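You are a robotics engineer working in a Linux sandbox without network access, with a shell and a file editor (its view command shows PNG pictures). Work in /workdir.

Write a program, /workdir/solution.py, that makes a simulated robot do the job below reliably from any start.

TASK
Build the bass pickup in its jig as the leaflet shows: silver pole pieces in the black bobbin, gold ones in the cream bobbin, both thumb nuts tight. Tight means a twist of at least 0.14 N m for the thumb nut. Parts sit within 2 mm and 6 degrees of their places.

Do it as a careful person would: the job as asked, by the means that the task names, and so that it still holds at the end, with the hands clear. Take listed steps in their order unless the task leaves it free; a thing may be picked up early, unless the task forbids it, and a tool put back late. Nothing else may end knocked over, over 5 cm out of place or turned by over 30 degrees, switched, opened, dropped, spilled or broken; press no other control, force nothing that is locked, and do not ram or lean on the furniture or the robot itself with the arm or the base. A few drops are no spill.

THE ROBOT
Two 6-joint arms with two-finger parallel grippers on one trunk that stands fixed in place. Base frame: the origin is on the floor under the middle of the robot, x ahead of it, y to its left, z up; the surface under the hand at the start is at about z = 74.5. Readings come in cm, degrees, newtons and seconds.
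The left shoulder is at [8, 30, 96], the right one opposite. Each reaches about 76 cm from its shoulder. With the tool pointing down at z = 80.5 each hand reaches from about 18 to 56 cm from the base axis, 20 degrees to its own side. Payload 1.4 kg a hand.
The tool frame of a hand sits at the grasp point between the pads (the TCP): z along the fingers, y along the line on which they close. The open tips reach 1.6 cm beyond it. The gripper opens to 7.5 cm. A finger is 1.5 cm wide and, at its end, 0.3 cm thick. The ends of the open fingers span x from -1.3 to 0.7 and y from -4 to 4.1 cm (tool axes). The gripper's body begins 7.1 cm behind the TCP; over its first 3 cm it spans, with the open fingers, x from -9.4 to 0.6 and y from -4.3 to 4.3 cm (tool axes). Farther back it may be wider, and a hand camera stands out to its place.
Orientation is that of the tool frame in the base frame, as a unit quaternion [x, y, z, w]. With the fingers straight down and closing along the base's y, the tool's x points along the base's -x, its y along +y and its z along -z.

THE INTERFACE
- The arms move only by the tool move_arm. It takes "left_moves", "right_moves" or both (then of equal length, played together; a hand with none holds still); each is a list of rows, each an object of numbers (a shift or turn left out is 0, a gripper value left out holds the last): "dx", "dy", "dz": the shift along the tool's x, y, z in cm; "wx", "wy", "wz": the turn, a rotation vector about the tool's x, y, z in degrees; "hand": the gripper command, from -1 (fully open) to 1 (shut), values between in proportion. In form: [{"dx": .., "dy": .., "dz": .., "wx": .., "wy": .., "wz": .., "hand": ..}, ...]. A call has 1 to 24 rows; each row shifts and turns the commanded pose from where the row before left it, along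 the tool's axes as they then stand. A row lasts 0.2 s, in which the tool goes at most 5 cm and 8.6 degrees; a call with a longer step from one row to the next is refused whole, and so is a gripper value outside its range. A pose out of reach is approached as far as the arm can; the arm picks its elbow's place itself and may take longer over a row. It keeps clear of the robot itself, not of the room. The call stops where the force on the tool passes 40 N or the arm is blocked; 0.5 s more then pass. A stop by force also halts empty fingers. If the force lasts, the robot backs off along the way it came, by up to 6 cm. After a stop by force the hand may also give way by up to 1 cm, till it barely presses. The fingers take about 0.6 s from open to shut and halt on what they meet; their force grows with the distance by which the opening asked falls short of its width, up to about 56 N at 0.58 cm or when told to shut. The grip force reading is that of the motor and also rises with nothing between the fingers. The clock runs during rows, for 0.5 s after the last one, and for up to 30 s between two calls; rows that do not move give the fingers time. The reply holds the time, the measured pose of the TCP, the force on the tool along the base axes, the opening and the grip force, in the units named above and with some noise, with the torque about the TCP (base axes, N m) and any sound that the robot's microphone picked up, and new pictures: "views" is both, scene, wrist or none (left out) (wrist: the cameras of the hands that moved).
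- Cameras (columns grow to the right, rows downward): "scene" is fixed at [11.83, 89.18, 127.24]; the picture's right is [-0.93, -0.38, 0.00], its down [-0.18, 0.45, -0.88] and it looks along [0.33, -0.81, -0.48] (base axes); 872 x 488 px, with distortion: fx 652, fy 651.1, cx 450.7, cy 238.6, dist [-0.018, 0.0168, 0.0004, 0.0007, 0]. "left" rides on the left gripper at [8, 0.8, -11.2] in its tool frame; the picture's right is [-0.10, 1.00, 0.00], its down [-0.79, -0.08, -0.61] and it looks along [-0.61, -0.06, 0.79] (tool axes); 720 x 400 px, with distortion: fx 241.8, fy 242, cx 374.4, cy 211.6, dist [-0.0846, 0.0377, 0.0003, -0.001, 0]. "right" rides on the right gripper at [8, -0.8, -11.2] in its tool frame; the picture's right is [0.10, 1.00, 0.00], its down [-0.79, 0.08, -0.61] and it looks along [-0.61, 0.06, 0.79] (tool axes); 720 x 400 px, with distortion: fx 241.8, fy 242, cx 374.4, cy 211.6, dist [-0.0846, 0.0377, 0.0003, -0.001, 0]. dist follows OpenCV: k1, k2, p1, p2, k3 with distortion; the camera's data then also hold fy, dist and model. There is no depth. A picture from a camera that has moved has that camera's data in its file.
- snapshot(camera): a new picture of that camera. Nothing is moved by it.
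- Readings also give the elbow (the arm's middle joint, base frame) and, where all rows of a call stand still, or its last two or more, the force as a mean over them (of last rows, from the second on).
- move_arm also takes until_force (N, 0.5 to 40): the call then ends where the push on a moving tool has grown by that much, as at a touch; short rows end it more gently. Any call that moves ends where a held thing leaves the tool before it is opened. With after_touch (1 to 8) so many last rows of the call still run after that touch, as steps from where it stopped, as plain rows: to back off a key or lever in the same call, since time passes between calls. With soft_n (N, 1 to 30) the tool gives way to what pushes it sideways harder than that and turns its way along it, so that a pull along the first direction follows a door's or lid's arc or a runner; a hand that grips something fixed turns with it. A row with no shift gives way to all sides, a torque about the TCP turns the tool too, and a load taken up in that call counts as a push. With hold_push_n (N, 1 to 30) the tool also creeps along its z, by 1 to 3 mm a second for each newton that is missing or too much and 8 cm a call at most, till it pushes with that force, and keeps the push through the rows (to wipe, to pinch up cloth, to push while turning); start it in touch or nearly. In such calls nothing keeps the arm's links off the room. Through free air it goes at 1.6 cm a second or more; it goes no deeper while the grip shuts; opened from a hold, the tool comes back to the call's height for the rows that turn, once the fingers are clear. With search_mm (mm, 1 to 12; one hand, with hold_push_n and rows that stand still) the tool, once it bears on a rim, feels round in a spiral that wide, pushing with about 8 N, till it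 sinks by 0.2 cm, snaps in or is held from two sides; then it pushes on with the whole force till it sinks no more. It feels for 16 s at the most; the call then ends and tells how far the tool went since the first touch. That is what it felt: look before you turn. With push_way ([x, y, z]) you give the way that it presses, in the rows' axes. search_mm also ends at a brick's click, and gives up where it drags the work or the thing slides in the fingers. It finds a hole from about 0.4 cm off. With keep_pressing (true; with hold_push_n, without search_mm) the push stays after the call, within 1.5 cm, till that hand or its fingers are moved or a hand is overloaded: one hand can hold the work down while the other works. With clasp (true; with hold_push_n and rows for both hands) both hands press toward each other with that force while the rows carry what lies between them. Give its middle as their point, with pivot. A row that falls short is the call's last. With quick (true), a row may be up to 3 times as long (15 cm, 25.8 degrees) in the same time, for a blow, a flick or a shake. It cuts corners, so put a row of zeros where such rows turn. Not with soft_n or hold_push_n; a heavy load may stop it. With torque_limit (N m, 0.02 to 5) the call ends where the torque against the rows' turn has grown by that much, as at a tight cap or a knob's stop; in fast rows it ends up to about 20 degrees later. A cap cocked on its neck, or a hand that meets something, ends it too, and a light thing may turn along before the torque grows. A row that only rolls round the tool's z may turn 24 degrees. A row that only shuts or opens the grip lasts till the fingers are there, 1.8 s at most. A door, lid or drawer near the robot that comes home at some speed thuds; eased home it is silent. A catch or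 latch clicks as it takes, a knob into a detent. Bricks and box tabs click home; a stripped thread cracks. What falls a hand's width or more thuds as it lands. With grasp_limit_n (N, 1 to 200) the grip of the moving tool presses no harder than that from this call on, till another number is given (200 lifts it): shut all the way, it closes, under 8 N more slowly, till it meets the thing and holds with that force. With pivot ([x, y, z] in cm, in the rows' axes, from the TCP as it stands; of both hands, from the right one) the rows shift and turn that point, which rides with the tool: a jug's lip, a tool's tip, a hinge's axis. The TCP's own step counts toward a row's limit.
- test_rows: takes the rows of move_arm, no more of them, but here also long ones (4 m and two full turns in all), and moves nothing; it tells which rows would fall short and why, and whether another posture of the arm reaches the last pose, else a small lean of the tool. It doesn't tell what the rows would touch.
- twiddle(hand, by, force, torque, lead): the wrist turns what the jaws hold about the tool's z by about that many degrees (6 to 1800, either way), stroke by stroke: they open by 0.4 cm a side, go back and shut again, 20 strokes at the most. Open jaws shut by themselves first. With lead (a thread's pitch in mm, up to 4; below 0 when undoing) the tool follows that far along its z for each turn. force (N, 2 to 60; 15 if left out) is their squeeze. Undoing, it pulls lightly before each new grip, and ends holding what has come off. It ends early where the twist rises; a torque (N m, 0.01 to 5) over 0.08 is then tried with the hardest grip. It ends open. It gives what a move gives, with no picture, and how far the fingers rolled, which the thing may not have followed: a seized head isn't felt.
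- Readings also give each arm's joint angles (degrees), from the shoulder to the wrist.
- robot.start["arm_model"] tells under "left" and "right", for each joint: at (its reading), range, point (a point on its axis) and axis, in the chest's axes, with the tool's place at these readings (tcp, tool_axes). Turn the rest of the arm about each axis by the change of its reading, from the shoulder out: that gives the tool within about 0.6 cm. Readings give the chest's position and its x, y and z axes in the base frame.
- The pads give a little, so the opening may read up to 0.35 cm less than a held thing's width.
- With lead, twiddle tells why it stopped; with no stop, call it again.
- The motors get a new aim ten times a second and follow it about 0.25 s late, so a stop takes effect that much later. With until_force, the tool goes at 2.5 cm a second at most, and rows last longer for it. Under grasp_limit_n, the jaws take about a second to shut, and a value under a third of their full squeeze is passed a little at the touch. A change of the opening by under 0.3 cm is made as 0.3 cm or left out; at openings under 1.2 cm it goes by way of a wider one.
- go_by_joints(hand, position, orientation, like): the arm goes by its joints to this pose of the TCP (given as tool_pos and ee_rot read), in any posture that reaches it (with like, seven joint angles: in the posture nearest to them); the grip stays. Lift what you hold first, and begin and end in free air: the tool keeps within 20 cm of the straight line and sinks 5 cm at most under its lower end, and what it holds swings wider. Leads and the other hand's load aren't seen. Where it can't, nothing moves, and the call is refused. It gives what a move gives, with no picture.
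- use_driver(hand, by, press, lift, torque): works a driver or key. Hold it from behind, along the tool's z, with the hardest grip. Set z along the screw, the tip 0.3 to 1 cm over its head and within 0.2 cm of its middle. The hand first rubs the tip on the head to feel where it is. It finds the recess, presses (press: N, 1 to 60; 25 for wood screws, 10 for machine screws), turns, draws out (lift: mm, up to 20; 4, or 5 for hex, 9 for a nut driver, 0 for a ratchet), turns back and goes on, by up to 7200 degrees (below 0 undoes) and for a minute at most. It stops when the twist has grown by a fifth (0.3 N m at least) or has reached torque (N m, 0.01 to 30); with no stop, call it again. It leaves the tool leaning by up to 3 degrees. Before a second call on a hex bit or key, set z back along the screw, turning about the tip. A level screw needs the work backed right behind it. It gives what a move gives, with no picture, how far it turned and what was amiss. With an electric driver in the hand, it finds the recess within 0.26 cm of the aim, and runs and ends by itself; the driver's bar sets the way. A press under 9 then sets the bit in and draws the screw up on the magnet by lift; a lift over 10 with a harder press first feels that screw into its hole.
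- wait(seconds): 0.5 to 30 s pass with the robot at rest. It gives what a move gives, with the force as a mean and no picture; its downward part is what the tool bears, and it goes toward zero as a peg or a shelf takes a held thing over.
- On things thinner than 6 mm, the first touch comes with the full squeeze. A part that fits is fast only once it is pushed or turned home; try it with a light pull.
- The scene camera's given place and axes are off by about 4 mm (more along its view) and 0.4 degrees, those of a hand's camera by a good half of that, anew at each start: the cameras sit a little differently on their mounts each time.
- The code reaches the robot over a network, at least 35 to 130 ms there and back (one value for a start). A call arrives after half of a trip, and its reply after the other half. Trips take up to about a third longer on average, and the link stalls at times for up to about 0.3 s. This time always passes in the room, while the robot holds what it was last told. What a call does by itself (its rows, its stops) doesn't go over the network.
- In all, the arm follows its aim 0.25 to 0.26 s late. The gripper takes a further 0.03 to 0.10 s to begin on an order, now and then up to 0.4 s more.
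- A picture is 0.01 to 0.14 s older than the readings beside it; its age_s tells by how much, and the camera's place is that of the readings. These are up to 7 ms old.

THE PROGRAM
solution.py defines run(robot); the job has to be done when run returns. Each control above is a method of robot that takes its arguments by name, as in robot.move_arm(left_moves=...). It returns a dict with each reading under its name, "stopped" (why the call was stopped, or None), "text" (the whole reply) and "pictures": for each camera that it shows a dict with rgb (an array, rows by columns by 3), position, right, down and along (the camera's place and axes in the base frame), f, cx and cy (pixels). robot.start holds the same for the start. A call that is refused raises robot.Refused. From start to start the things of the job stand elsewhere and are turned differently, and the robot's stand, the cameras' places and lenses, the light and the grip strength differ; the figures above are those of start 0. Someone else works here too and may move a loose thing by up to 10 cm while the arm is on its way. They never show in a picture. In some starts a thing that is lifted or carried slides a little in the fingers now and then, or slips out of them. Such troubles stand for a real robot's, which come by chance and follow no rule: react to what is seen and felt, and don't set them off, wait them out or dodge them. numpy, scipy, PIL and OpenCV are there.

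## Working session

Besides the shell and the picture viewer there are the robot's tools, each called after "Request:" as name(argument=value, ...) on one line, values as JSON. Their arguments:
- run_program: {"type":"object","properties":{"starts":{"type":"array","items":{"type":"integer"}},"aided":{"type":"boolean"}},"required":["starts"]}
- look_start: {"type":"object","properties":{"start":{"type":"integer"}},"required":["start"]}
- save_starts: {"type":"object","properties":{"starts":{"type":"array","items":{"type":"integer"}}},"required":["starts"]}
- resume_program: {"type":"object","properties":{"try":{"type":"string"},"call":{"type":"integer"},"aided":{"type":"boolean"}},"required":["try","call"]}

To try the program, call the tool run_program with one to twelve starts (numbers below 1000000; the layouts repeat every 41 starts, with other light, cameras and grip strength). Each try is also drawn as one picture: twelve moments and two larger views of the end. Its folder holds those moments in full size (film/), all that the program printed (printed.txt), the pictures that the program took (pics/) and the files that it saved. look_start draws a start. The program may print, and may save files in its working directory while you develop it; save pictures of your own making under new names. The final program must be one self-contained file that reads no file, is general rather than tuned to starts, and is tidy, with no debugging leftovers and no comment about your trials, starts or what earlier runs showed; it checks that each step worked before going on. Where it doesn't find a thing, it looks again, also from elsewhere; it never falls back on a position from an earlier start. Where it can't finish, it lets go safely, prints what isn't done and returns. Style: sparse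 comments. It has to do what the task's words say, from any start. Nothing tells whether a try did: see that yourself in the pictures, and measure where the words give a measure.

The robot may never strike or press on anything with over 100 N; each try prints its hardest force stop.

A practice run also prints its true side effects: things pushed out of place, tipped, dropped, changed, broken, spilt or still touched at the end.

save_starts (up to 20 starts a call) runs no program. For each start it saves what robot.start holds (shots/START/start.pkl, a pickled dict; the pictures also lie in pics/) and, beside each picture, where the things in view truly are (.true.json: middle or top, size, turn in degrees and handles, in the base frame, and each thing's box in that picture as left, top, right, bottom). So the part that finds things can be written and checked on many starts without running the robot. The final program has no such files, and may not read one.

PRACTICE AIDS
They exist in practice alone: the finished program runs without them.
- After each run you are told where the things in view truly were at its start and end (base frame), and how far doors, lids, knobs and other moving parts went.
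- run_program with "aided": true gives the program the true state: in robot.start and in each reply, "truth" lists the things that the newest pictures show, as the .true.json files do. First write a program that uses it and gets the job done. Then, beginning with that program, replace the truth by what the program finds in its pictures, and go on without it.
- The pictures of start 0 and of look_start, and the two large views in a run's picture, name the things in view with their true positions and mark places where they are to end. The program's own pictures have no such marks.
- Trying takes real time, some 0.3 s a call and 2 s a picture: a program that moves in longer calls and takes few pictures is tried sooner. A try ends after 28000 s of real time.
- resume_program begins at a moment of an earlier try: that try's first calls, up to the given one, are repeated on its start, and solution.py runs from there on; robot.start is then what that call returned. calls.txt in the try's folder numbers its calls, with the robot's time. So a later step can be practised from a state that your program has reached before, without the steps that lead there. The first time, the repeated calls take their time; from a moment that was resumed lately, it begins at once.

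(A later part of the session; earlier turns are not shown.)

```bash
cd /workdir; cat src/bench.py
```

```text
from rig import *

STOCK = ((COVER, 1), (BOBBIN, 2), (NUT, 2), (POLE, 8))


def truth(bench, shape, T): return bench.robot.error(shape, T)  # dev
class Part:
    """A part's pose is None while it is lost, and sharp once it has been measured from near by."""

    def __init__(self, shape):
        self.shape, self.pose, self.paleness = shape, None, 0.0
        self.sharp, self.fitted, self.failures, self.rests = False, False, 0, []


def backed(T, distance):
    """The pose drawn back upward in the plane of its fingers."""
    return frame(None, distance * unit([0, 0, 1] - T[2, 1] * T[:3, 1])) @ T


def squared(T, pivot):
    """A part that was at T (tool axes), once closing fingers have turned its axis into the plane of their pads."""
    slant, pivot = T[1, 2] * (abs(T[1, 2]) < 0.85), frame(None, pivot)
    return pivot @ frame(rot(np.degrees(np.arcsin(slant)) * unit(np.cross([0, 1, 0], T[:3, 2])))) @ inv(pivot) @ T


def distinct(marks, order, gap, count):
    """The first so many in this order whose marks lie apart."""
    chosen = []
    while len(order) and len(chosen) < count:
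        chosen.append(order[0])
        order = order[np.linalg.norm(marks[order] - marks[order[0]], axis=1) > gap]
    return np.array(chosen)


def spread_in(R, turn, shift):
    """A covariance of turns and shifts that are given along the axes R."""
    both = np.kron(np.eye(2), R)
    return both @ np.diag(np.r_[turn, shift]) ** 2 @ both.T


class Bench(Rig):
    """Finding, taking and setting down the parts."""

    def __init__(self, robot, board):
        super().__init__(robot, board)
        self.parts = [Part(shape) for shape, count in STOCK for _ in range(count)]
        self.studs = [frame(None, (0, y, PLATE + 0.65)) for y in (-STUD, STUD)]
        self.held, self.holder, self.in_hand, self.held_width = None, None, None, 0.0
        self.exit, self.alike, self.shade = np.eye(4), None, 0
        self.misses, self.pushed, self.chance = [], [], np.random.default_rng(0)

    def things(self, but=None, near=None):
        found = [(p.shape, p.pose) for p in self.parts if p is not but and p is not self.held and p.pose is not None] + [RAILS_AT]
        return [(shape, T) for shape, T in found if near is None or np.linalg.norm(T[:3, 3] - near[:3, 3]) < shape.radius + 7]

    def map_room(self, but=None):
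        self.room.update(self.things(but) + [(STUD_POST, T) for T in self.studs])

    def take_stock(self, views, wanted=None):
        """Looks in the views for the wanted part, or for all that are lost."""
        evidence = Evidence(views, self.board)
        for thing in self.things():
            evidence.explain(*thing)
        for shape, _ in STOCK:
            lost = [p for p in self.parts if p.shape is shape and p.pose is None and wanted in (None, p)]
            for part, T in zip(lost, evidence.find(shape, len(lost), self.things(), self.misses) if lost else []):
                part.pose, part.sharp = T, wanted is part or shape is POLE and abs(T[2, 2]) > 0.9
                part.paleness = paleness(shape, T, views) if shape in (POLE, BOBBIN) else 0.0
                note("found", shape.name, T[:3, 3], T[:3, 2], "%.2f" % part.paleness, truth(self, shape, T))
        self.map_room()

    def views_of(self, targets, distance, turns):
        """Pictures of the targets from these sides, by the hand that sees them better."""
        views = []
        for target, turn in zip(targets, turns):
            options = {hand: self.viewpoint(hand, target, distance, turn) for hand in HANDS}
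            hand = min(HANDS, key=lambda h: options[h][0] + 1.5 * (h not in self.busy))
            if options[hand][0] < np.inf:
                views.append(self.view_from(self.use(hand), options[hand][1]))
        return views

    def look_for(self, part, trail=()):
        """Seeks a part at the place where it was last and along its trail, and then farther round it."""
        place, views = np.r_[part.pose[:2, 3], 0.5], []
        if support(*place[:2]) > 1 and self.refit(part, self.views_of([part.pose[:3, 3]] * 2, 16, (-30, 30))):
            part.sharp = True
            return
        for targets, turns in (([place, place, *trail], (-35, 35, 35, -35)), (place + lattice((7, -7), (7, -7), [0]), (0, 0, 0, 0))):
            views += self.views_of(targets, 20, np.add(turns, self.chance.normal() * 10 * min(part.failures, 2)))
            part.pose = None
            self.take_stock(views, part)
            if part.pose is not None:
                part.sharp = np.linalg.norm(part.pose[:2, 3] - place[:2]) < 6
                return
        raise Trouble(f"a {part.shape.name} is lost")

    def refit(self, part, views, reach=0.6):
        """Measures a part anew where it rests. Tells whether it is there."""
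        spread = spread_in(np.eye(3), (0.5, 0.5, 4), (reach / 2, reach / 2, 0.02))
        others = self.things(part, part.pose)
        T, _, share = max((fit_part(part.shape, part.pose, spread, views, r, others) for r in (0.1, reach)), key=lambda fit: fit[2])
        note("  refit", part.shape.name, "share %.2f" % share, twist(T, part.pose), [v.agree for v in views], truth(self, part.shape, T))
        if share > 0.22:
            part.pose = T
        return share > (0.22 if reach < 0.5 else 0.27)

    def spots(self, part, toward, count=5):
        """Free, flat places where a part can be set down."""
        self.map_room(part)
        size = part.shape.radius
        P = move(inv(self.board), lattice(np.arange(28, 54, 2.0), np.arange(-46, 47, 2.0), [FELT_HEIGHT]))
        ring = np.concatenate([circle(np.zeros(3), r, 16)[:, 0] for r in np.linspace(0.1, 1, 5)])
        ground, around = support(P[:, 0], P[:, 1]), P[:, None] + ring * (size + 0.6)
        flat = np.ptp(support(around[..., 0], around[..., 1]), axis=1) < 0.01
        T = np.array([frame(None, (*p[:2], z)) for p, z in zip(P, ground)])
        free = flat & (ground < 0.1) & (self.room.gaps(T, ring * (size + 1.2), [1])[0] > -1.0)
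        roomy = sum(np.maximum(self.room.gaps(T, ring * (size + more), [2])[0], -2) for more in (1, 3, 6))
        cost = np.linalg.norm(P - toward, axis=1) / 20 + np.abs(move(self.board, P)[:, 0] - 42) / 8 - roomy / 2 - ground
        chosen = []
        for k in np.flatnonzero(free)[np.argsort(cost[free])]:
            if len(chosen) < count and all(np.linalg.norm(T[k, :3, 3] - other[:3, 3]) > 12 for other in chosen):
                chosen.append(T[k])
        return chosen

    def rests(self, part, toward, ways):
        """Poses in which the part may be set down on its way."""
        return [spot @ raised(way, -move(way, part.shape.points)[:, 2].min()) for spot in self.spots(part, toward) for way in ways]

    def hardness(self, grasps, at):
        """What the easiest grasp of a part at this pose costs, with the arm, the tool's pose and the grasp's number."""
        options = []
        for arm in self.arms.values():
            cost, T = reach_costs(arm, self.room, grasps, at)
            k = np.argmin(cost + grasps.costs)
            options.append((min(cost[k] + grasps.costs[k], HOPELESS), arm, T[k], k))
        return min(options, key=lambda option: option[0])

    def pushes(self, shape, at):
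        """The pushes that the arms can give a part at this pose: their costs, the new poses, and each one's arm, path and kind."""
        found = []
        # A corner in a hole presses the part down, and felt then holds it fast.
        for in_hole in (False, True)[:1 + int(support(*at[:2, 3]) < 0)]:
            frames, poses, risks = slides(self.room, shape, at, in_hole)
            fingers, efforts = PUSHERS[in_hole]
            for arm, line in ((arm, line) for arm in self.arms.values() for line in np.flatnonzero(np.isfinite(risks).any(1))):
                T = frames[line] @ fingers[:, None]
                on = T[:, 0, :2, 2] @ unit(at[:2, 3] - arm.shoulder) > 0.65 * np.linalg.norm(T[:, 0, :2, 2], axis=1)
                if on.any():
                    T, cost = T[on], np.maximum.accumulate(arm.strain(T[on][:, ::2]), 1) + efforts[on, None]
                    on = cost < np.inf
                    cost[on] += self.room.crowding(T[:, ::2][on], 0.0, 0.0)
                    cost = risks[line] + 0.3 * np.maximum.accumulate(cost, 1).repeat(2, 1)[:, 1:]
                    kind = np.r_[frames[line, 0, :2, 0], in_hole]
                    found += [(cost[:, k].min(), poses[line, k], (arm, raised(T[cost[:, k].argmin(), :k + 1], -0.45 * in_hole), poses[line, k], kind))
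                              for k in np.flatnonzero(cost.min(0) < np.inf)]
        return found

    def remoteness(self, T):
        """A rough measure of how hard flat parts are to bring within reach: best is near, pointing at a shoulder and not behind the board."""
        out = T[..., None, :2, 3] - [arm.shoulder for arm in self.arms.values()]
        far = (np.linalg.norm(out, axis=-1) + 3 * np.abs(unit(out) @ T[..., :2, :1])[..., 0]).min(-1)
        x, y = T[..., 0, 3], T[..., 1, 3]
        return 0.7 * (far.clip(60, None) + (x > 10) * (support(x, y) < 0) * np.maximum(36 - np.abs(y), 0))

    def plan_push(self, part):
        """Looks some pushes ahead for a way to where a flat part is easier to take. Gives the first push."""
        grasps, beam, seen, plans = ROUGH_GRASPS[part.shape.name], [(0.0, part.pose, None)], [], []
        failed = [kind for place, kind in self.pushed if np.linalg.norm(place - part.pose[:3, 3]) < 1.5]
        for depth in range(10):
            seen += [at for _, at, _ in beam]
            options = [(cost + 1 + more + 4 * sum(first is None and np.linalg.norm(push[3] - kind) < 0.6 for kind in failed), end, first or push)
                       for cost, at, first in beam for more, end, push in self.pushes(part.shape, at)]
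            ends = np.array([end for _, end, _ in options] + seen)
            marks = np.c_[ends[:, :2, 3], 3 * np.linalg.matrix_power(ends[:, :2, :2], 2)[:, 0]]
            costs = np.array([cost for cost, _, _ in options] + [-np.inf] * len(seen)) + self.remoteness(ends)
            chosen = np.array([k for k in distinct(marks, np.argsort(costs), 1.0, 150) if k < len(options)])
            if not len(chosen):
                break
            hard = np.array([self.hardness(grasps, ends[k])[0] for k in chosen])
            plans += [(h >= HOPELESS, costs[k] + h, options[k][2]) for k, h in zip(chosen, hard)]
            beam = [options[k] for k in distinct(marks, chosen[np.argsort(costs[chosen] + hard)], 2.5, 6)]
            note("   beam", len(options), "%.1f %.1f" % ((costs[chosen] + hard).min(), hard.min()), *[np.r_[T[:2, 3], (rotvec(T[:3, :3])[2] + 90) % 180 - 90].round() for _, T, _ in beam])
            if hard.min() < (3 if depth < 2 else HOPELESS):
                break
        return min(plans, key=lambda plan: plan[:2])[2] if plans else None

    def push(self, part, arm, path, end, kind):
        self.pushed.append((part.pose[:3, 3], kind))
        self.use(arm.hand)
        self.map_room()
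        self.travel(arm, raised(path[0], 2.4), opening=0.0)
        for height in (1.3, 0.9, 0.0):
            arm.look()
            arm.line(raised(path[0], height), 0.7, free=height > 0)
        note("  push from", twist(arm.pose, path[0]), arm.q, truth(self, part.shape, part.pose))
        arm.follow([arm.joints_for(shifted(a, twist(b, a) * k / 3)) for a, b in zip(path, path[1:]) for k in (1, 2, 3)], free=False)
        note("  push to", twist(arm.pose, path[-1]), arm.q, truth(self, part.shape, end))
        start, part.pose, part.sharp = part.pose, end, False
        arm.line(frame(None, 0.5 * unit((path[0] - path[-1])[:3, 3]) + (0, 0, 2.5)) @ arm.pose, 0.7)
        self.map_room()
        way = (start - end)[:3, 3] * [1, 1, 0]
        self.look_for(part, [np.r_[end[:2, 3], 0.5] + share * way for share in (0.5, 1.0) if np.linalg.norm(way) > 8])

    def ease(self, part, stuck):
        """Moves a part that cannot be taken well to a better place. Tells whether it could."""
        self.map_room(part)
        grasps, slants = self.righting(part)
        grasps = grasps if len(slants) and part.shape is not NUT else ROUGH_GRASPS[part.shape.name]
        flat = part.shape in (BOBBIN, COVER) and not len(slants) and part.pose[2, 3] < PLATE
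        cost, arm, T, k = self.hardness(grasps, part.pose)
        note("rough", part.shape.name, part.pose[:3, 3], arm.hand, "%.1f" % cost, arm.joints_for(T), grasps.widths[k], grasps.poses[k][:3, 3])
        push = self.plan_push(part) if flat and (cost > 11.5 or stuck) else None
        if push:
            note("push", part.shape.name, part.pose[:3, 3], "yaw %.0f" % ((rotvec(part.pose[:3, :3])[2] + 90) % 180 - 90), *(push and (push[0].hand, push[2][:3, 3], "%.0f" % ((rotvec(push[2][:3, :3])[2] + 90) % 180 - 90), push[1][0][2, :3], push[1][0][:2, 3], (push[1][-1] - push[1][0])[:2, 3], push[3][2]) or ()))
            self.push(part, *push)
        elif cost < HOPELESS:
            self.pick(part, arm, T, grasps, k)
            self.set_down()
        return push is not None or cost < HOPELESS

    def righting(self, part):
        """For a part that lies the wrong way up, its grasps and the slants from which it falls the right way when let go."""
        shape, up = part.shape, part.pose[2, 2]
        if shape in (BOBBIN, COVER) and abs(up) < 0.5:
            part.pose = max(part.pose @ GRASPS[shape.name].alike, key=lambda T: T[2, 0] + 0.1 * unit(T[:3, 3]) @ T[:3, 2])
            return FACE_GRASPS[shape.name], SPINS[::3] @ frame(rot([0, -45, 0]))
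        if shape is COVER and up < 0:
            return UNDER_GRASPS, SPINS[::2] @ frame(rot([63, 0, 0]))
        if shape is NUT and up < -0.5:
            return GRASPS["nut"], SPINS[::3] @ frame(rot([0, 115, 0]))
        return GRASPS[shape.name], []

    def route(self, part, goal):
        """The first leg of a part's best way to its goal: the grasp's cost, the arm, its pose, the grasps, the one to use, and where to go."""
        shape, halfway, (grasps, slants) = part.shape, (part.pose[:3, 3] + goal[:3, 3]) / 2, self.righting(part)
        self.map_room(part)

        def costs(at, **options):
            return np.array([reach_costs(arm, self.room, grasps, at, **options)[0] for arm in self.arms.values()])

        start = costs(part.pose) + grasps.costs + [[0.3 * (hand not in self.busy)] for hand in HANDS]
        start += self.chance.random(start.shape) * min(part.failures, 3)
        topple = len(slants) > 0
        if topple:
            targets = self.rests(part, halfway, slants)
            total = start + [costs(at, flattest=0.15) for at in targets]
        else:
            end = costs(goal, steep=28 if shape in (POLE, NUT) else 3) + np.where(grasps.exits.any(1) | (shape is not BOBBIN), 0, np.inf)
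            # A nut that is poised on its knurl may tip unseen as it is gripped, so it is better laid down first.
            targets, total = [goal], (start + end)[None] + 6 * (shape is NUT and part.pose[2, 2] < 0.11)
        if not topple and total.min() > REGRASP + 1:
            ways = {NUT: [np.eye(4), *SPINS[::3] @ frame(NUT_LYING)], POLE: [np.eye(4), *SPINS[:18:3] @ frame(LYING)]}.get(shape, SPINS[:18:3])
            rests = self.rests(part, halfway, ways)
            there = np.array([costs(at) for at in rests])
            stay = np.array([REGRASP * (1 + 2 * sum(np.allclose(at, old) for old in part.rests)) for at in rests])
            last = (there + end + grasps.costs).min((1, 2)) + stay
            more = np.array([((c + there + grasps.costs).min((1, 2)) + last).min() for c in there]) + stay
            targets, total = targets + rests, np.r_[total, start + there + np.minimum(last, more)[:, None, None]]
        leg, hand, k = np.unravel_index(total.argmin(), total.shape)
        arm = self.arms[HANDS[hand]]
        note("route", shape.name, part.pose[:3, 3], arm.hand, "cost %.1f direct %.1f start %.1f" % (total.min(), total[0].min(), start[hand, k]), "to", targets[leg][:3, 3], targets[leg][:3, 2], "G", rotvec(DOWN @ grasps.poses[k][:3, :3]).round(), grasps.poses[k][:3, 3])
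        cost = start[hand, k] if np.isfinite(total.min()) else np.inf
        return cost, arm, reach_costs(arm, self.room, grasps, part.pose)[1][k], grasps, k, targets[leg]

    def pick(self, part, arm, T, grasps, number):
        self.use(arm.hand)
        self.map_room(part)
        grasp, self.alike = inv(part.pose) @ T, grasps.alike
        width, self.exit = grasps.widths[number], frame(None, grasps.exits[number])
        in_holes = grasps.exits[number].any()
        spare = 0.65 if in_holes else next((s for s in (1.8, 1.4, 1.0) if self.room.gaps(T, finger_points(width + s), [1])[0] > 0), 0.8)
        self.map_room()
        self.travel(arm, backed(T @ self.exit, 2.0 if in_holes else part.shape.size[2] / 2 + 2.5), opening=width + spare)
        stops, views = [grasp @ self.exit] * int(in_holes) + [grasp], []
        for k in range(8):
            views.append(arm.look())
            if not self.refit(part, views[-1:], 0.3 if k else 0.6):
                self.give_up(part, arm, "is not where it was")
            off = twist(part.pose @ stops[0], arm.pose)
            note("  off", off, arm.q)
            if np.linalg.norm(off[3:5]) < 0.17 + 0.03 * k and abs(off[5]) < 0.11 + 0.03 * k + 0.2 * (len(stops) - 1):
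                stops.pop(0)
                if not stops:
                    break
            if k == 7 or arm.line(part.pose @ stops[0], 1.0):
                self.give_up(part, arm, "cannot be reached")
        if part.shape is POLE:
            before, part.paleness = part.paleness, (part.paleness + 2 * paleness(part.shape, part.pose, views)) / 3
            note("  paleness %.2f -> %.2f" % (before, part.paleness))
            self.check_colour(part, before, arm)
        if in_holes:
            arm.sink(FINGER_CORNER, move(arm.pose, FINGER_CORNER)[2] - 0.25)
        arm.grip(0, GRIP[part.shape.name])
        note("  closed", arm.width, width)
        by_wall = in_holes and width < 2.5
        if not (0.25 if by_wall else width - 0.45) < arm.width < width + 0.3:
            self.misses.append(part.pose[:3, 3])
            arm.grip(width + spare)
            self.give_up(part, arm, "was missed by the fingers")
        view = arm.look()
        if part.shape in (POLE, NUT):
            T = squared(inv(view.tool) @ part.pose, (0, 0, 1.05))
            part.pose = view.tool @ frame(T[:3, :3], T[:3, 3] * [1, 0, 1])
        elif by_wall:
            part.pose = view.tool @ squared(inv(view.tool) @ part.pose, FINGER_CORNER)
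        self.refit(part, [view], 0.3)
        self.held, self.holder, self.in_hand, self.held_width = part, arm, inv(view.tool) @ part.pose, arm.width
        note("  in hand", self.in_hand[:3, 3], self.in_hand[:3, 2])
        self.map_room()
        self.check(arm.line(backed(arm.pose, 2.5), 1.0))

    def give_up(self, part, arm, why):
        part.sharp = False
        if arm:
            self.withdraw(arm)
        raise Trouble(f"the {part.shape.name} {why}")

    def check_colour(self, part, before, arm=None):
        if part.paleness * self.shade < 0 <= before * self.shade:
            if arm:
                self.withdraw(arm)
            raise Trouble(f"the {part.shape.name} is of the other colour")

    def check(self, stopped=None):
        """Makes sure that the part is still in the hand."""
        if self.holder.width < self.held_width - 0.4 or stopped:
            raise Trouble(stopped or "the part slipped out")

    def see_held(self):
        """Measures where the part sits in the fingers; how far it is from the camera cannot be seen."""
        arm, shape = self.holder, self.held.shape
        view = arm.look()
        T = view.tool @ self.in_hand
        sight, others = unit(T[:3, 3] - view.T[:3, 3]), self.things(near=T)
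        spread = spread_in(view.tool[:3, :3], (0.7, 1.0 if shape in (POLE, NUT) else 3.0, 0.7), (0, 0, 0))
        spread[3:, 3:] = 0.12 ** 2 * (np.eye(3) - 0.97 * np.outer(sight, sight))
        fits = [fit_part(shape, T, spread, [view], 0.3, others)]
        fits += [fit_part(shape, T, spread, [view], 0.1, others), fit_part(shape, T, 6 * spread, [view], 0.65, others)]
        T = fits[np.argmax([fit[2] - handicap for fit, handicap in zip(fits, (0, 0.03, 0.12))])][0]
        note("  held", shape.name, "shares", np.array([f[2] for f in fits]), twist(inv(view.tool) @ T, self.in_hand), view.agree, truth(self, shape, T))
        self.in_hand = inv(view.tool) @ T

    def carry(self, target, height):
        """Brings the held part to this height over its target. Gives the pose that it is to take there."""
        arm, shape = self.holder, self.held.shape
        grasps = Grasps([(inv(self.in_hand), self.held_width, 0.0, None)], self.alike)
        cost, T = reach_costs(arm, self.room, grasps, target, spare=0.4, least=-0.25, flattest=0.05)
        note("carry cost", cost)
        if not np.isfinite(cost[0]):
            raise Trouble(f"the {shape.name} sits badly in the hand")
        self.travel(arm, raised(T[0], height), move(self.in_hand, shape.points))
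        self.check()
        return T[0] @ self.in_hand

    def lower(self, pose):
        """Moves the held part onto this pose and lets go."""
        arm = self.holder
        for height in (0.6, -0.1):
            self.see_held()
            goal = raised(pose, height) @ inv(self.in_hand)
            self.check(arm.line(goal, 0.5, free=height > 0))
            note("  lower", twist(arm.pose, goal))
        self.release(pose)

    def release(self, pose):
        arm, part = self.holder, self.held
        arm.grip(self.held_width + 0.7)
        part.pose, part.sharp, self.held = pose, False, None
        self.withdraw(arm)
        self.map_room()

    def withdraw(self, arm):
        out = arm.pose @ self.exit
        arm.follow([arm.joints_for(backed(out, height)) for height in (0, 0.6, 1.2, 1.9, 2.6)])

    def set_down(self):
        """Frees the hand: a part that is still held is put on a free spot just as it sits in the fingers."""
        arm, part = self.holder, self.held
        arm.grip(0, GRIP[part.shape.name])
        if arm.width > self.held_width - 0.4:
            arm.line(raised(arm.pose, 2.0))
            load = move(self.in_hand, part.shape.points)
            now = frame((arm.pose @ self.in_hand)[:3, :3]) @ inv(self.in_hand)
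            low = min(move(now, load)[:, 2].min(), move(now, finger_points(arm.width))[:, 2].min() - 0.1)
            poses = np.array([raised(spot, -low) @ turn @ now for spot in self.spots(part, arm.pose[:3, 3]) for turn in SPINS])
            goal = poses[np.argmin(arm.strain(poses) + arm.strain(raised(poses, 3.0)) + self.room.crowding(raised(poses, 0.3), arm.width, 0.7))]
            self.travel(arm, raised(goal, 1.5), load)
            arm.look()
            arm.line(goal, 0.5, free=False)
        self.release(arm.pose @ self.in_hand)

    def fetch(self, part, goal):
        """Ends with the part in a hand that can put it at its goal."""
        before = part.paleness
        for count in range(10):
            for _ in range(2):
                if not part.sharp:
                    self.look_for(part)
            self.check_colour(part, before)
            cost, *grasp, target = self.route(part, goal)
            stuck = count == 0 and part.failures % 3 == 2
            if cost > (4.5 if stuck else 9) and self.ease(part, stuck):
                continue
            if np.isinf(cost):
                self.give_up(part, None, "is out of the hands' reach")
            self.pick(part, *grasp)
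            if target is goal:
                return
            part.rests.append(target)
            self.lower(self.carry(target, 1.5))
        raise Trouble(f"the {part.shape.name} cannot be taken the right way")


REGRASP, HOPELESS = 2.0, 14.0
GRIP = {"pole": 25, "nut": 25, "bobbin": 28, "cover": 28}
```

```bash
cd /workdir; cat src/job.py
```

```text
from bench import *

NUT_HOME, PITCH, RUN_DOWN, FIRM, ATTEMPTS = 4.1, 0.07, 6.0 * 360, 0.16, 14
QUICK = None  # dev
# How far a part may stand above its seat, and the share of its outline that has to show there.
SEATED = {"bobbin": (0.1, 0.25), "pole": (0.2, 0.36), "cover": (0.18, 0.3), "nut": (0.2, 0.3)}
# The way of a bobbin's lowest corner from its seat, pressing beyond what stops it: x, y, z, pitch, roll.
DIP = [(-0.45, 0.55, 0.7, 3, 10), (-0.45, 0.55, -0.4, 3, 10), (-0.45, -0.8, -0.4, 3, 10), (-0.45, -0.6, -0.5, 0, 10),
       (0.7, -0.2, -0.6, 0, 10), (0.5, 0, -0.6, 0, 4), (0.1, 0, -0.2, 0, 4)]
DITHER = lattice(np.linspace(-0.24, 0.24, 25), np.linspace(-0.24, 0.24, 25), [0])
TURNING = Grasps(round_grasps(2.15, (0.5, 1.5), (1.2, 1.4), 9.0, range(-30, 51, 5)), SPINS)


def resampled(poses, step):
    """Poses along a turn, about step degrees apart."""
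    gap = np.linalg.norm(twist(poses[1], poses[0])[:3])
    shares = np.linspace(0, len(poses) - 1, 1 + math.ceil(gap * (len(poses) - 1) / step))[:-1]
    return [shifted(poses[int(s)], s % 1 * twist(poses[int(s) + 1], poses[int(s)])) for s in shares] + [poses[-1]]


class Job(Bench):
    """The steps of the leaflet."""

    turned, jig_known = 0.0, False

    def measure_jig(self):
        """The baseplate has some play in the jig, so its studs and bobbins are measured again after each firm push."""
        if self.jig_known:
            return
        views = self.views_of([T[:3, 3] * [1, 0.5, 1] for T in self.studs for _ in range(2)], 15, (-40, 40, 40, -40))
        for k, T in enumerate(self.studs):
            found, _, share = fit_part(STUD_POST, T, spread_in(np.eye(3), [0.1] * 3, (0.1, 0.1, 0.01)), views, 0.18, self.things(near=T))
            self.studs[k] = found if share > 0.25 else T
            note("stud", found[:3, 3], share, self.robot.plate())
        for part in self.parts:
            if part.fitted and part.shape is BOBBIN and not any(p.fitted for p in self.parts if p.shape is COVER):
                T = self.plate @ frame(None, (math.copysign(ROW, part.pose[0, 3]), 0, 0.65))
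                part.pose = fit_part(BOBBIN, T, spread_in(np.eye(3), (0.1, 0.1, 0.3), (0.04, 0.04, 0.01)), views, 0.1, self.things(part, T))[0]
                note("bobbin", part.pose[:3, 3], twist(part.pose, T), truth(self, BOBBIN, part.pose))
        self.jig_known = True

    @property
    def plate(self):
        a, b = (T[:3, 3] for T in self.studs)
        return frame(rot([0, 0, math.degrees(math.atan2(a[0] - b[0], b[1] - a[1]))]), (*(a + b)[:2] / 2, PLATE))

    def see_in_jig(self, part, seat, guesses):
        """Measures a part that has been let go in the jig, starting from guesses (pose, play of turns, play of shifts)."""
        (rise, least), views, others = SEATED[part.shape.name], [], self.things(part, seat)
        for sides in ((-40, 40), (70, 0, -70)):
            views += self.views_of([seat[:3, 3]] * 3, 16, sides)
            fits = [fit_part(part.shape, T, spread_in(np.eye(3), turn, shift), views, 2 * max(shift), others) for T, turn, shift in guesses]
            T, _, share = fits[np.argmax([fit[2] - 0.04 * (k > 0) for k, fit in enumerate(fits)])]
            note("  in jig", twist(T, seat), np.array([f[2] for f in fits]), truth(self, part.shape, T))
            if share > least and T[2, 3] < seat[2, 3] + rise:
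                break
        if share < least:
            raise Trouble(f"the {part.shape.name} is not where it was put")
        part.pose, part.sharp = T, True
        self.map_room()
        if T[2, 3] > seat[2, 3] + rise:
            raise Trouble(f"the {part.shape.name} is not down in its place")

    def guide(self, poses):
        """Leads the held part slowly through these poses, as far as what it meets lets it."""
        arm = self.holder
        corners = [arm.pose] + [T @ inv(self.in_hand) for T in poses]
        path = []
        for a, b in zip(corners, corners[1:]):
            d = twist(b, a)
            n = 1 + int(np.linalg.norm(d[3:]) / 0.15 + np.linalg.norm(d[:3]) / 2)
            path += [arm.joints_for(shifted(a, d * (k + 1) / n)) for k in range(n)]
        self.check(arm.follow(path, free=False))

    def fit_bobbin(self, part, x):
        """Dips one corner into the pocket, slides it against the end rail and then the far rail, and lets the rest drop in."""
        seat = self.plate @ frame(None, (x, 0, 0.65))
        corner = frame(None, (1.1, -4.4, -0.65))
        # The roll costs reach.
        steepest = 10 if min(np.linalg.norm(seat[:2, 3] - arm.shoulder) for arm in self.arms.values()) < 65.5 else 6

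        def dipped(x, y, z, pitch, roll):
            return seat @ corner @ frame(rot([pitch, min(roll, steepest), 0]), (x, y, z)) @ inv(corner)

        start = dipped(*DIP[0])
        self.fetch(part, start)
        way_up = inv(start) @ self.carry(start, 2.0)
        for height in (0.7, 0.0):
            self.see_held()
            self.check(self.holder.line(raised(start, height) @ way_up @ inv(self.in_hand), 0.5))
        self.guide([dipped(*step) @ way_up for step in DIP[1:]])
        note("  stir", twist(self.holder.pose @ self.in_hand, seat @ way_up), truth(self, BOBBIN, seat))
        self.release(seat)
        guesses = [(seat, (0.2, 0.3, 0.4), (0.06, 0.06, 0.015)), (raised(seat, 0.35), (1, 3, 2), (0.3, 0.3, 0.15))]
        guesses += [(raised(seat, 0.2) @ frame(rot([0, s, 0])), (0.5, 1.5, 1), (0.25, 0.1, 0.04)) for s in (11, -11)]
        guesses += [(raised(seat, 0.17) @ frame(rot([s, 0, 0])), (0.2, 0.3, 0.4), (0.06, 0.2, 0.015)) for s in (2.3, -2.3)]
        self.see_in_jig(part, seat, guesses)

    def rest_on_rim(self, view, pose):
        """Corrects the part's place in the hand, given that it stands on the rim at the height of pose."""
        shape, T = self.held.shape, view.tool @ self.in_hand
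        sight, rise, others = unit(T[:3, 3] - view.T[:3, 3]), pose[2, 3] - T[2, 3], self.things(near=T)
        starts = [frame(None, (*along * sight[:2], rise)) @ T for along in (np.clip(rise / min(sight[2], -0.1), -0.5, 0.5), 0)]
        fits = [fit_part(shape, start, spread_in(np.eye(3), [0.7] * 3, (0.15, 0.15, 0.03)), [view], 0.28, others) for start in starts]
        on_rim = max(fits, key=lambda fit: fit[2])[0]
        note("  on rim", np.array([f[2] for f in fits]), twist(on_rim, T), "sight %.2f" % sight[2], truth(self, shape, on_rim))
        self.in_hand = inv(view.tool) @ on_rim

    def engage(self, pose, mouths, depth):
        """Lowers the held part from this pose, at which it just meets its mates at the mouths, till it is on or in them."""
        arm, shape, mouths, rim = self.holder, self.held.shape, np.array(mouths), mouths[0][2]

        def tips():
            return move(self.in_hand @ inv(pose), mouths)

        def sink(by):
            arm.sink(tips().mean(0), rim - by)
            self.check()
            return rim - move(arm.pose, tips().mean(0))[2]

        def comes_off():
            """Draws the part back up. A nut that has met its thread withstands this light pull."""
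            low = rim - move(arm.pose, tips().mean(0))[2]
            if any(sink(-up) < low - 0.15 or shape is not NUT for up in (0.5, 0.8, 1.1)):
                return True
            sink(low)
            return False

        def touch_beside():
            """The camera cannot tell how far the part stands out of the fingers; a touch beside the mouth does."""
            self.see_held()
            arm.aim(tips(), mouths + (0.52 * np.copysign(away, (away[0], mouths[0, 1], 0)) if shape is NUT else 0.42 * away), 0.1)
            if sink(0.6) > 0.4:
                sink(1.1)
            self.rest_on_rim(arm.look(), pose)

        self.see_held()
        self.check(arm.line(raised(pose, 0.55) @ inv(self.in_hand), 0.7))
        away = unit((pose - arm.pose @ arm.mount)[:3, 3] * [1, 1, 0])
        hope = np.exp(50 * (DITHER @ away) ** 2 - 100 * (DITHER ** 2).sum(1))
        for peck in range(12):
            if shape is not COVER and peck % 3 == 0:
                touch_beside()
                if not comes_off():
                    return
            if shape is COVER or peck % 3 == 0:
                self.see_held()
            else:
                arm.look()
            arm.aim(tips(), mouths + DITHER[hope.argmax()])
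            caught = sink(0.5) > 0.12
            tried = (move(arm.pose, tips()) - mouths).mean(0)
            note("  tried", DITHER[hope.argmax()], tried)
            hope *= 1 - 0.85 * np.exp(-130 * ((DITHER - tried)[:, :2] ** 2).sum(1))
            if (caught or shape is NUT) and sink(depth + 0.15) < depth - 0.15:
                note("  wiggle", rim - move(arm.pose, tips().mean(0))[2])
                self.guide([frame(None, (x, y, -depth - 0.1)) @ pose for x, y in ((0.15, 0), (0, 0.15), (-0.15, 0), (0, -0.15), (0, 0))])
            view = arm.look()
            T = view.tool @ self.in_hand
            spread = spread_in(np.eye(3), [0.7] * 3, (0.04, 0.04, 0.3))
            inside = fit_part(shape, frame(T[:3, :3], (*pose[:2, 3], T[2, 3])), spread, [view], 0.4, self.things(near=T))[0]
            felt, seen = pose[2, 3] - T[2, 3], pose[2, 3] - inside[2, 3]
            note("  peck felt %.2f seen %.2f" % (felt, seen), "T", twist(T, pose), truth(self, shape, pose), arm.q)
            beside = np.linalg.norm(T[:2, 3] - pose[:2, 3]) > 0.3 and felt > depth + 0.15
            if felt > 0.3 and seen > 0.3 and not beside:
                self.in_hand = inv(view.tool) @ inside
                return
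            if shape is COVER and felt < 0.3:
                self.rest_on_rim(view, pose)
            if not comes_off():
                return
        raise Trouble(f"the {shape.name} will not go on")

    def fit_pole(self, part, x, y):
        bobbin = next(p for p in self.parts if p.shape is BOBBIN and p.pose[0, 3] * x > 0)
        mouth = move(bobbin.pose, (0, y, 0.65))
        goal = frame(None, mouth + (0, 0, 0.3))
        self.fetch(part, goal)
        pose = raised(self.carry(goal, 2.3), 0.8)
        self.engage(pose, [mouth], 0.7)
        seat = raised(pose, -1.3)
        self.release(seat)
        self.see_in_jig(part, seat, [(raised(seat, z), [0.5 + z] * 3, (0.1, 0.1, 0.03 + z / 10)) for z in (0.0, 0.7, 1.3)])

    def fit_cover(self, part):
        seat = raised(self.plate, 1.0)
        goal = raised(seat, 0.8)
        self.fetch(part, goal)
        pose = raised(self.carry(goal, 2.3), 0.5)
        self.engage(pose, [T[:3, 3] + (0, 0, 0.65) for T in self.studs], 0.55)
        self.release(seat)
        self.see_in_jig(part, seat, [(seat, [0.3] * 3, (0.06, 0.06, 0.03)), (raised(seat, 0.7), [4] * 3, (0.2, 0.2, 0.4))])

    def on_stud(self, part, goal):
        if np.linalg.norm(part.pose[:2, 3] - goal[:2, 3]) > 0.6:
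            return False
        try:
            self.see_in_jig(part, raised(goal, 0.1), [(raised(goal, -z), [1.0] * 3, (0.06, 0.06, 0.15)) for z in (0.0, 0.3)])
        except Trouble:
            return False
        return True

    def fit_nut(self, part, number):
        stud = self.studs[number]
        goal = raised(stud, 1.55)
        if not self.on_stud(part, goal):
            self.turned = 0.0
            self.fetch(part, goal)
            self.engage(raised(self.carry(goal, 2.0), 0.6), [stud[:3, 3] + (0, 0, 0.65)], 0.6)
            self.release(goal)
            if not self.on_stud(part, goal):
                raise Trouble("the nut has come off its stud")
        self.tighten(part)

    def strokes(self, part):
        """For each hand that can turn the nut, the tool's poses along its best stroke; the better hand comes first."""
        self.map_room(part)
        found = []
        for arm in self.arms.values():
            cost, T = all_costs(arm, self.room, TURNING, frame(None, (*part.pose[:2, 3], NUT_HOME)), 0.9)
            best = (-np.inf,)
            for steps in range(2, 13):
                runs = np.array([np.roll(cost, -k, 0) for k in range(steps + 1)])
                worth = math.log(steps) - 0.25 * runs.max(0) - 0.25 * runs.mean(0) - 0.3 * TURNING.costs
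                first, k = np.unravel_index(worth.argmax(), worth.shape)
                if worth[first, k] > best[0]:
                    best = (worth[first, k], arm, [T[(first + n) % len(SPINS), k] for n in range(steps, -1, -1)])
            found += [best] * (len(best) > 1)
        self.map_room()
        return [way[1:] for way in sorted(found, key=lambda way: -way[0])]

    def turn(self, arm, stroke, height, force, idle=None):
        """One stroke at the nut and back; gives the angle and the twists felt. With the idle twist, it feels its way and ends once the nut holds."""
        start = raised(stroke[0], height)
        for tolerance in (0.17, 0.17, 0.3, 0.3):
            if np.linalg.norm(twist(start, arm.pose)[3:]) > tolerance:
                arm.line(start)
        start, poses, twists = arm.pose, resampled(stroke, 8.0), []
        arm.grip(0, force)
        stopped = None if 1.8 < arm.width < 2.4 else "the fingers missed the nut"
        done = 1
        for end in [len(poses)] if idle is None else range(2, len(poses) + 1):
            if stopped or idle is not None and sum(t > idle + 0.1 for t in twists) > 4:
                break
            stopped, done = arm.follow([arm.joints_for(raised(T, height - 0.2)) for T in poses[done:end]], free=False), end
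            twists.append(arm.reply[arm.hand + "_wrist_torque"][2])
        angle = -twist(arm.pose, start)[2]
        note("  stroke %.0f" % angle, force, twists, arm.width, twist(start, raised(stroke[0], height))[3:], self.robot.nut(start))
        arm.grip(3.1)
        if stopped:
            self.withdraw(arm)
            raise Trouble(stopped)
        arm.follow([arm.joints_for(raised(poses[k], height + 0.1 * (k > 0))) for k in range(done - 2, -1, -1)])
        return angle, twists

    def tighten(self, part):
        """Runs the nut down, then goes on with a hard grip till several strokes have met a twist well above what is asked."""
        for arm, stroke in self.strokes(part):
            self.use(arm.hand)
            self.exit = np.eye(4)
            self.travel(arm, raised(stroke[0], 3.0), opening=3.1)
            arm.look()
            arm.follow([arm.joints_for(raised(T, 3.0)) for T in stroke[1:3]])
            idle, firm, slack = [arm.reply[arm.hand + "_wrist_torque"][2]], 0, 0
            for count in range(200):
                height, feeling = max(0.4 - PITCH * self.turned / 360, 0), self.turned > RUN_DOWN
                if count == 0:
                    arm.follow([arm.joints_for(raised(stroke[0], height + h)) for h in (2.6, 2.1, 1.1, 0)])
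                if count % 5 == 0 or count == 1:
                    self.refit(part, [arm.look()], 0.3)
                if count == QUICK: return self.withdraw(arm)  # dev
                angle, twists = self.turn(arm, stroke, height, *(48 + 4 * slack, np.median(idle)) if feeling else [33])
                self.turned += angle
                part.pose[2, 3] = NUT_HOME + height
                if not feeling:
                    idle += twists
                elif np.mean(sorted(twists)[-2:]) > np.median(idle) + FIRM:
                    firm += 1
                else:
                    slack += 1
                if firm > 3 or slack > 8:
                    break
            self.withdraw(arm)
            home = frame(None, (*part.pose[:2, 3], NUT_HOME))
            self.see_in_jig(part, home, [(home, [0.5] * 3, (0.06, 0.06, 0.15))])
            if firm > 3:
                self.turned = 0.0
                return
        raise Trouble("the nut does not feel tight")

    def choose(self, shape):
        """The next part of this shape to try: pale for a shade of 1, dark for -1, any for 0."""
        loose, shade = [p for p in self.parts if p.shape is shape and not p.fitted], self.shade
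        for _ in range(3):
            known = [p for p in loose if p.pose is not None]
            doubt = -0.3 if len(known) == len(loose) else 0.0
            right = [p for p in known if p.paleness * shade >= 0] or [p for p in known if p.paleness * shade > doubt]
            if right:
                return min(right, key=lambda p: (p.pose[2, 3] < PLATE, p.failures, -p.paleness * shade))
            if len(known) == len(loose):
                max(known, key=lambda p: p.paleness * shade).pose = None
            self.take_stock(self.survey())
        raise Trouble(f"no {shape.name} is to be found")

    def attempt(self, shape, shade, fit, *place):
        self.shade = shade
        for _ in range(ATTEMPTS):
            part = None
            try:
                if self.held:
                    self.set_down()
                self.measure_jig()
                part = self.choose(shape)
                fit(part, *place)
                part.fitted, self.jig_known = True, shape is POLE and sum(p.fitted for p in self.parts if p.shape is POLE) not in (3, 7)
                return True
            except (Trouble, ValueError, self.robot.Refused) as trouble:
                print("Trying again:", trouble)
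                self.jig_known = False
                if part:
                    part.failures += 1
        return False

    def steps_left(self):
        steps = [("cream bobbin", BOBBIN, 1, self.fit_bobbin, ROW), ("black bobbin", BOBBIN, -1, self.fit_bobbin, -ROW)]
        for name, shade, x in (("gold", -1, ROW), ("silver", 1, -ROW)):
            steps += [(f"{name} pole {k + 1}", POLE, shade, self.fit_pole, x, y) for k, y in enumerate(HOLE_ROW)]
        steps += [("cover", COVER, 0, self.fit_cover)] + [(f"thumb nut {k + 1}", NUT, 0, self.fit_nut, k) for k in (0, 1)]
        return steps[sum(p.fitted for p in self.parts):]

    def clear_hands(self):
        for _ in range(3):
            try:
                if self.held:
                    self.set_down()
                for hand in sorted(self.busy):
                    self.park(self.arms[hand])
                return
            except (Trouble, ValueError, self.robot.Refused) as trouble:
                print("On the way out:", trouble)

    def build(self):
        self.take_stock(self.survey())
        for _, *step in self.steps_left():
            if not self.attempt(*step):
                break
        self.clear_hands()
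        return [name for name, *_ in self.steps_left()]


def locate_board(robot):
    """Seeks the board with the fixed camera, and then with all cameras while the hands rise and draw aside."""
    board = find_board(View(robot.start["pictures"]["scene"]))
    for _ in range(3):
        if board is None:
            robot.move_arm(left_moves=[{"dy": 2.5, "dz": -1.0}] * 2, right_moves=[{"dy": -2.5, "dz": -1.0}] * 2)
            boards = (find_board(View(robot.snapshot(camera=name)["pictures"][name])) for name in ("scene", *HANDS))
            board = next((found for found in boards if found is not None), None)
    return board


def run(robot):
    board = locate_board(robot)
    undone = ["the board with the jig was not found"] if board is None else Job(robot, board).build()
    print("Not done: " + ", ".join(undone) if undone else "The pickup is built and both thumb nuts are tight.")
```

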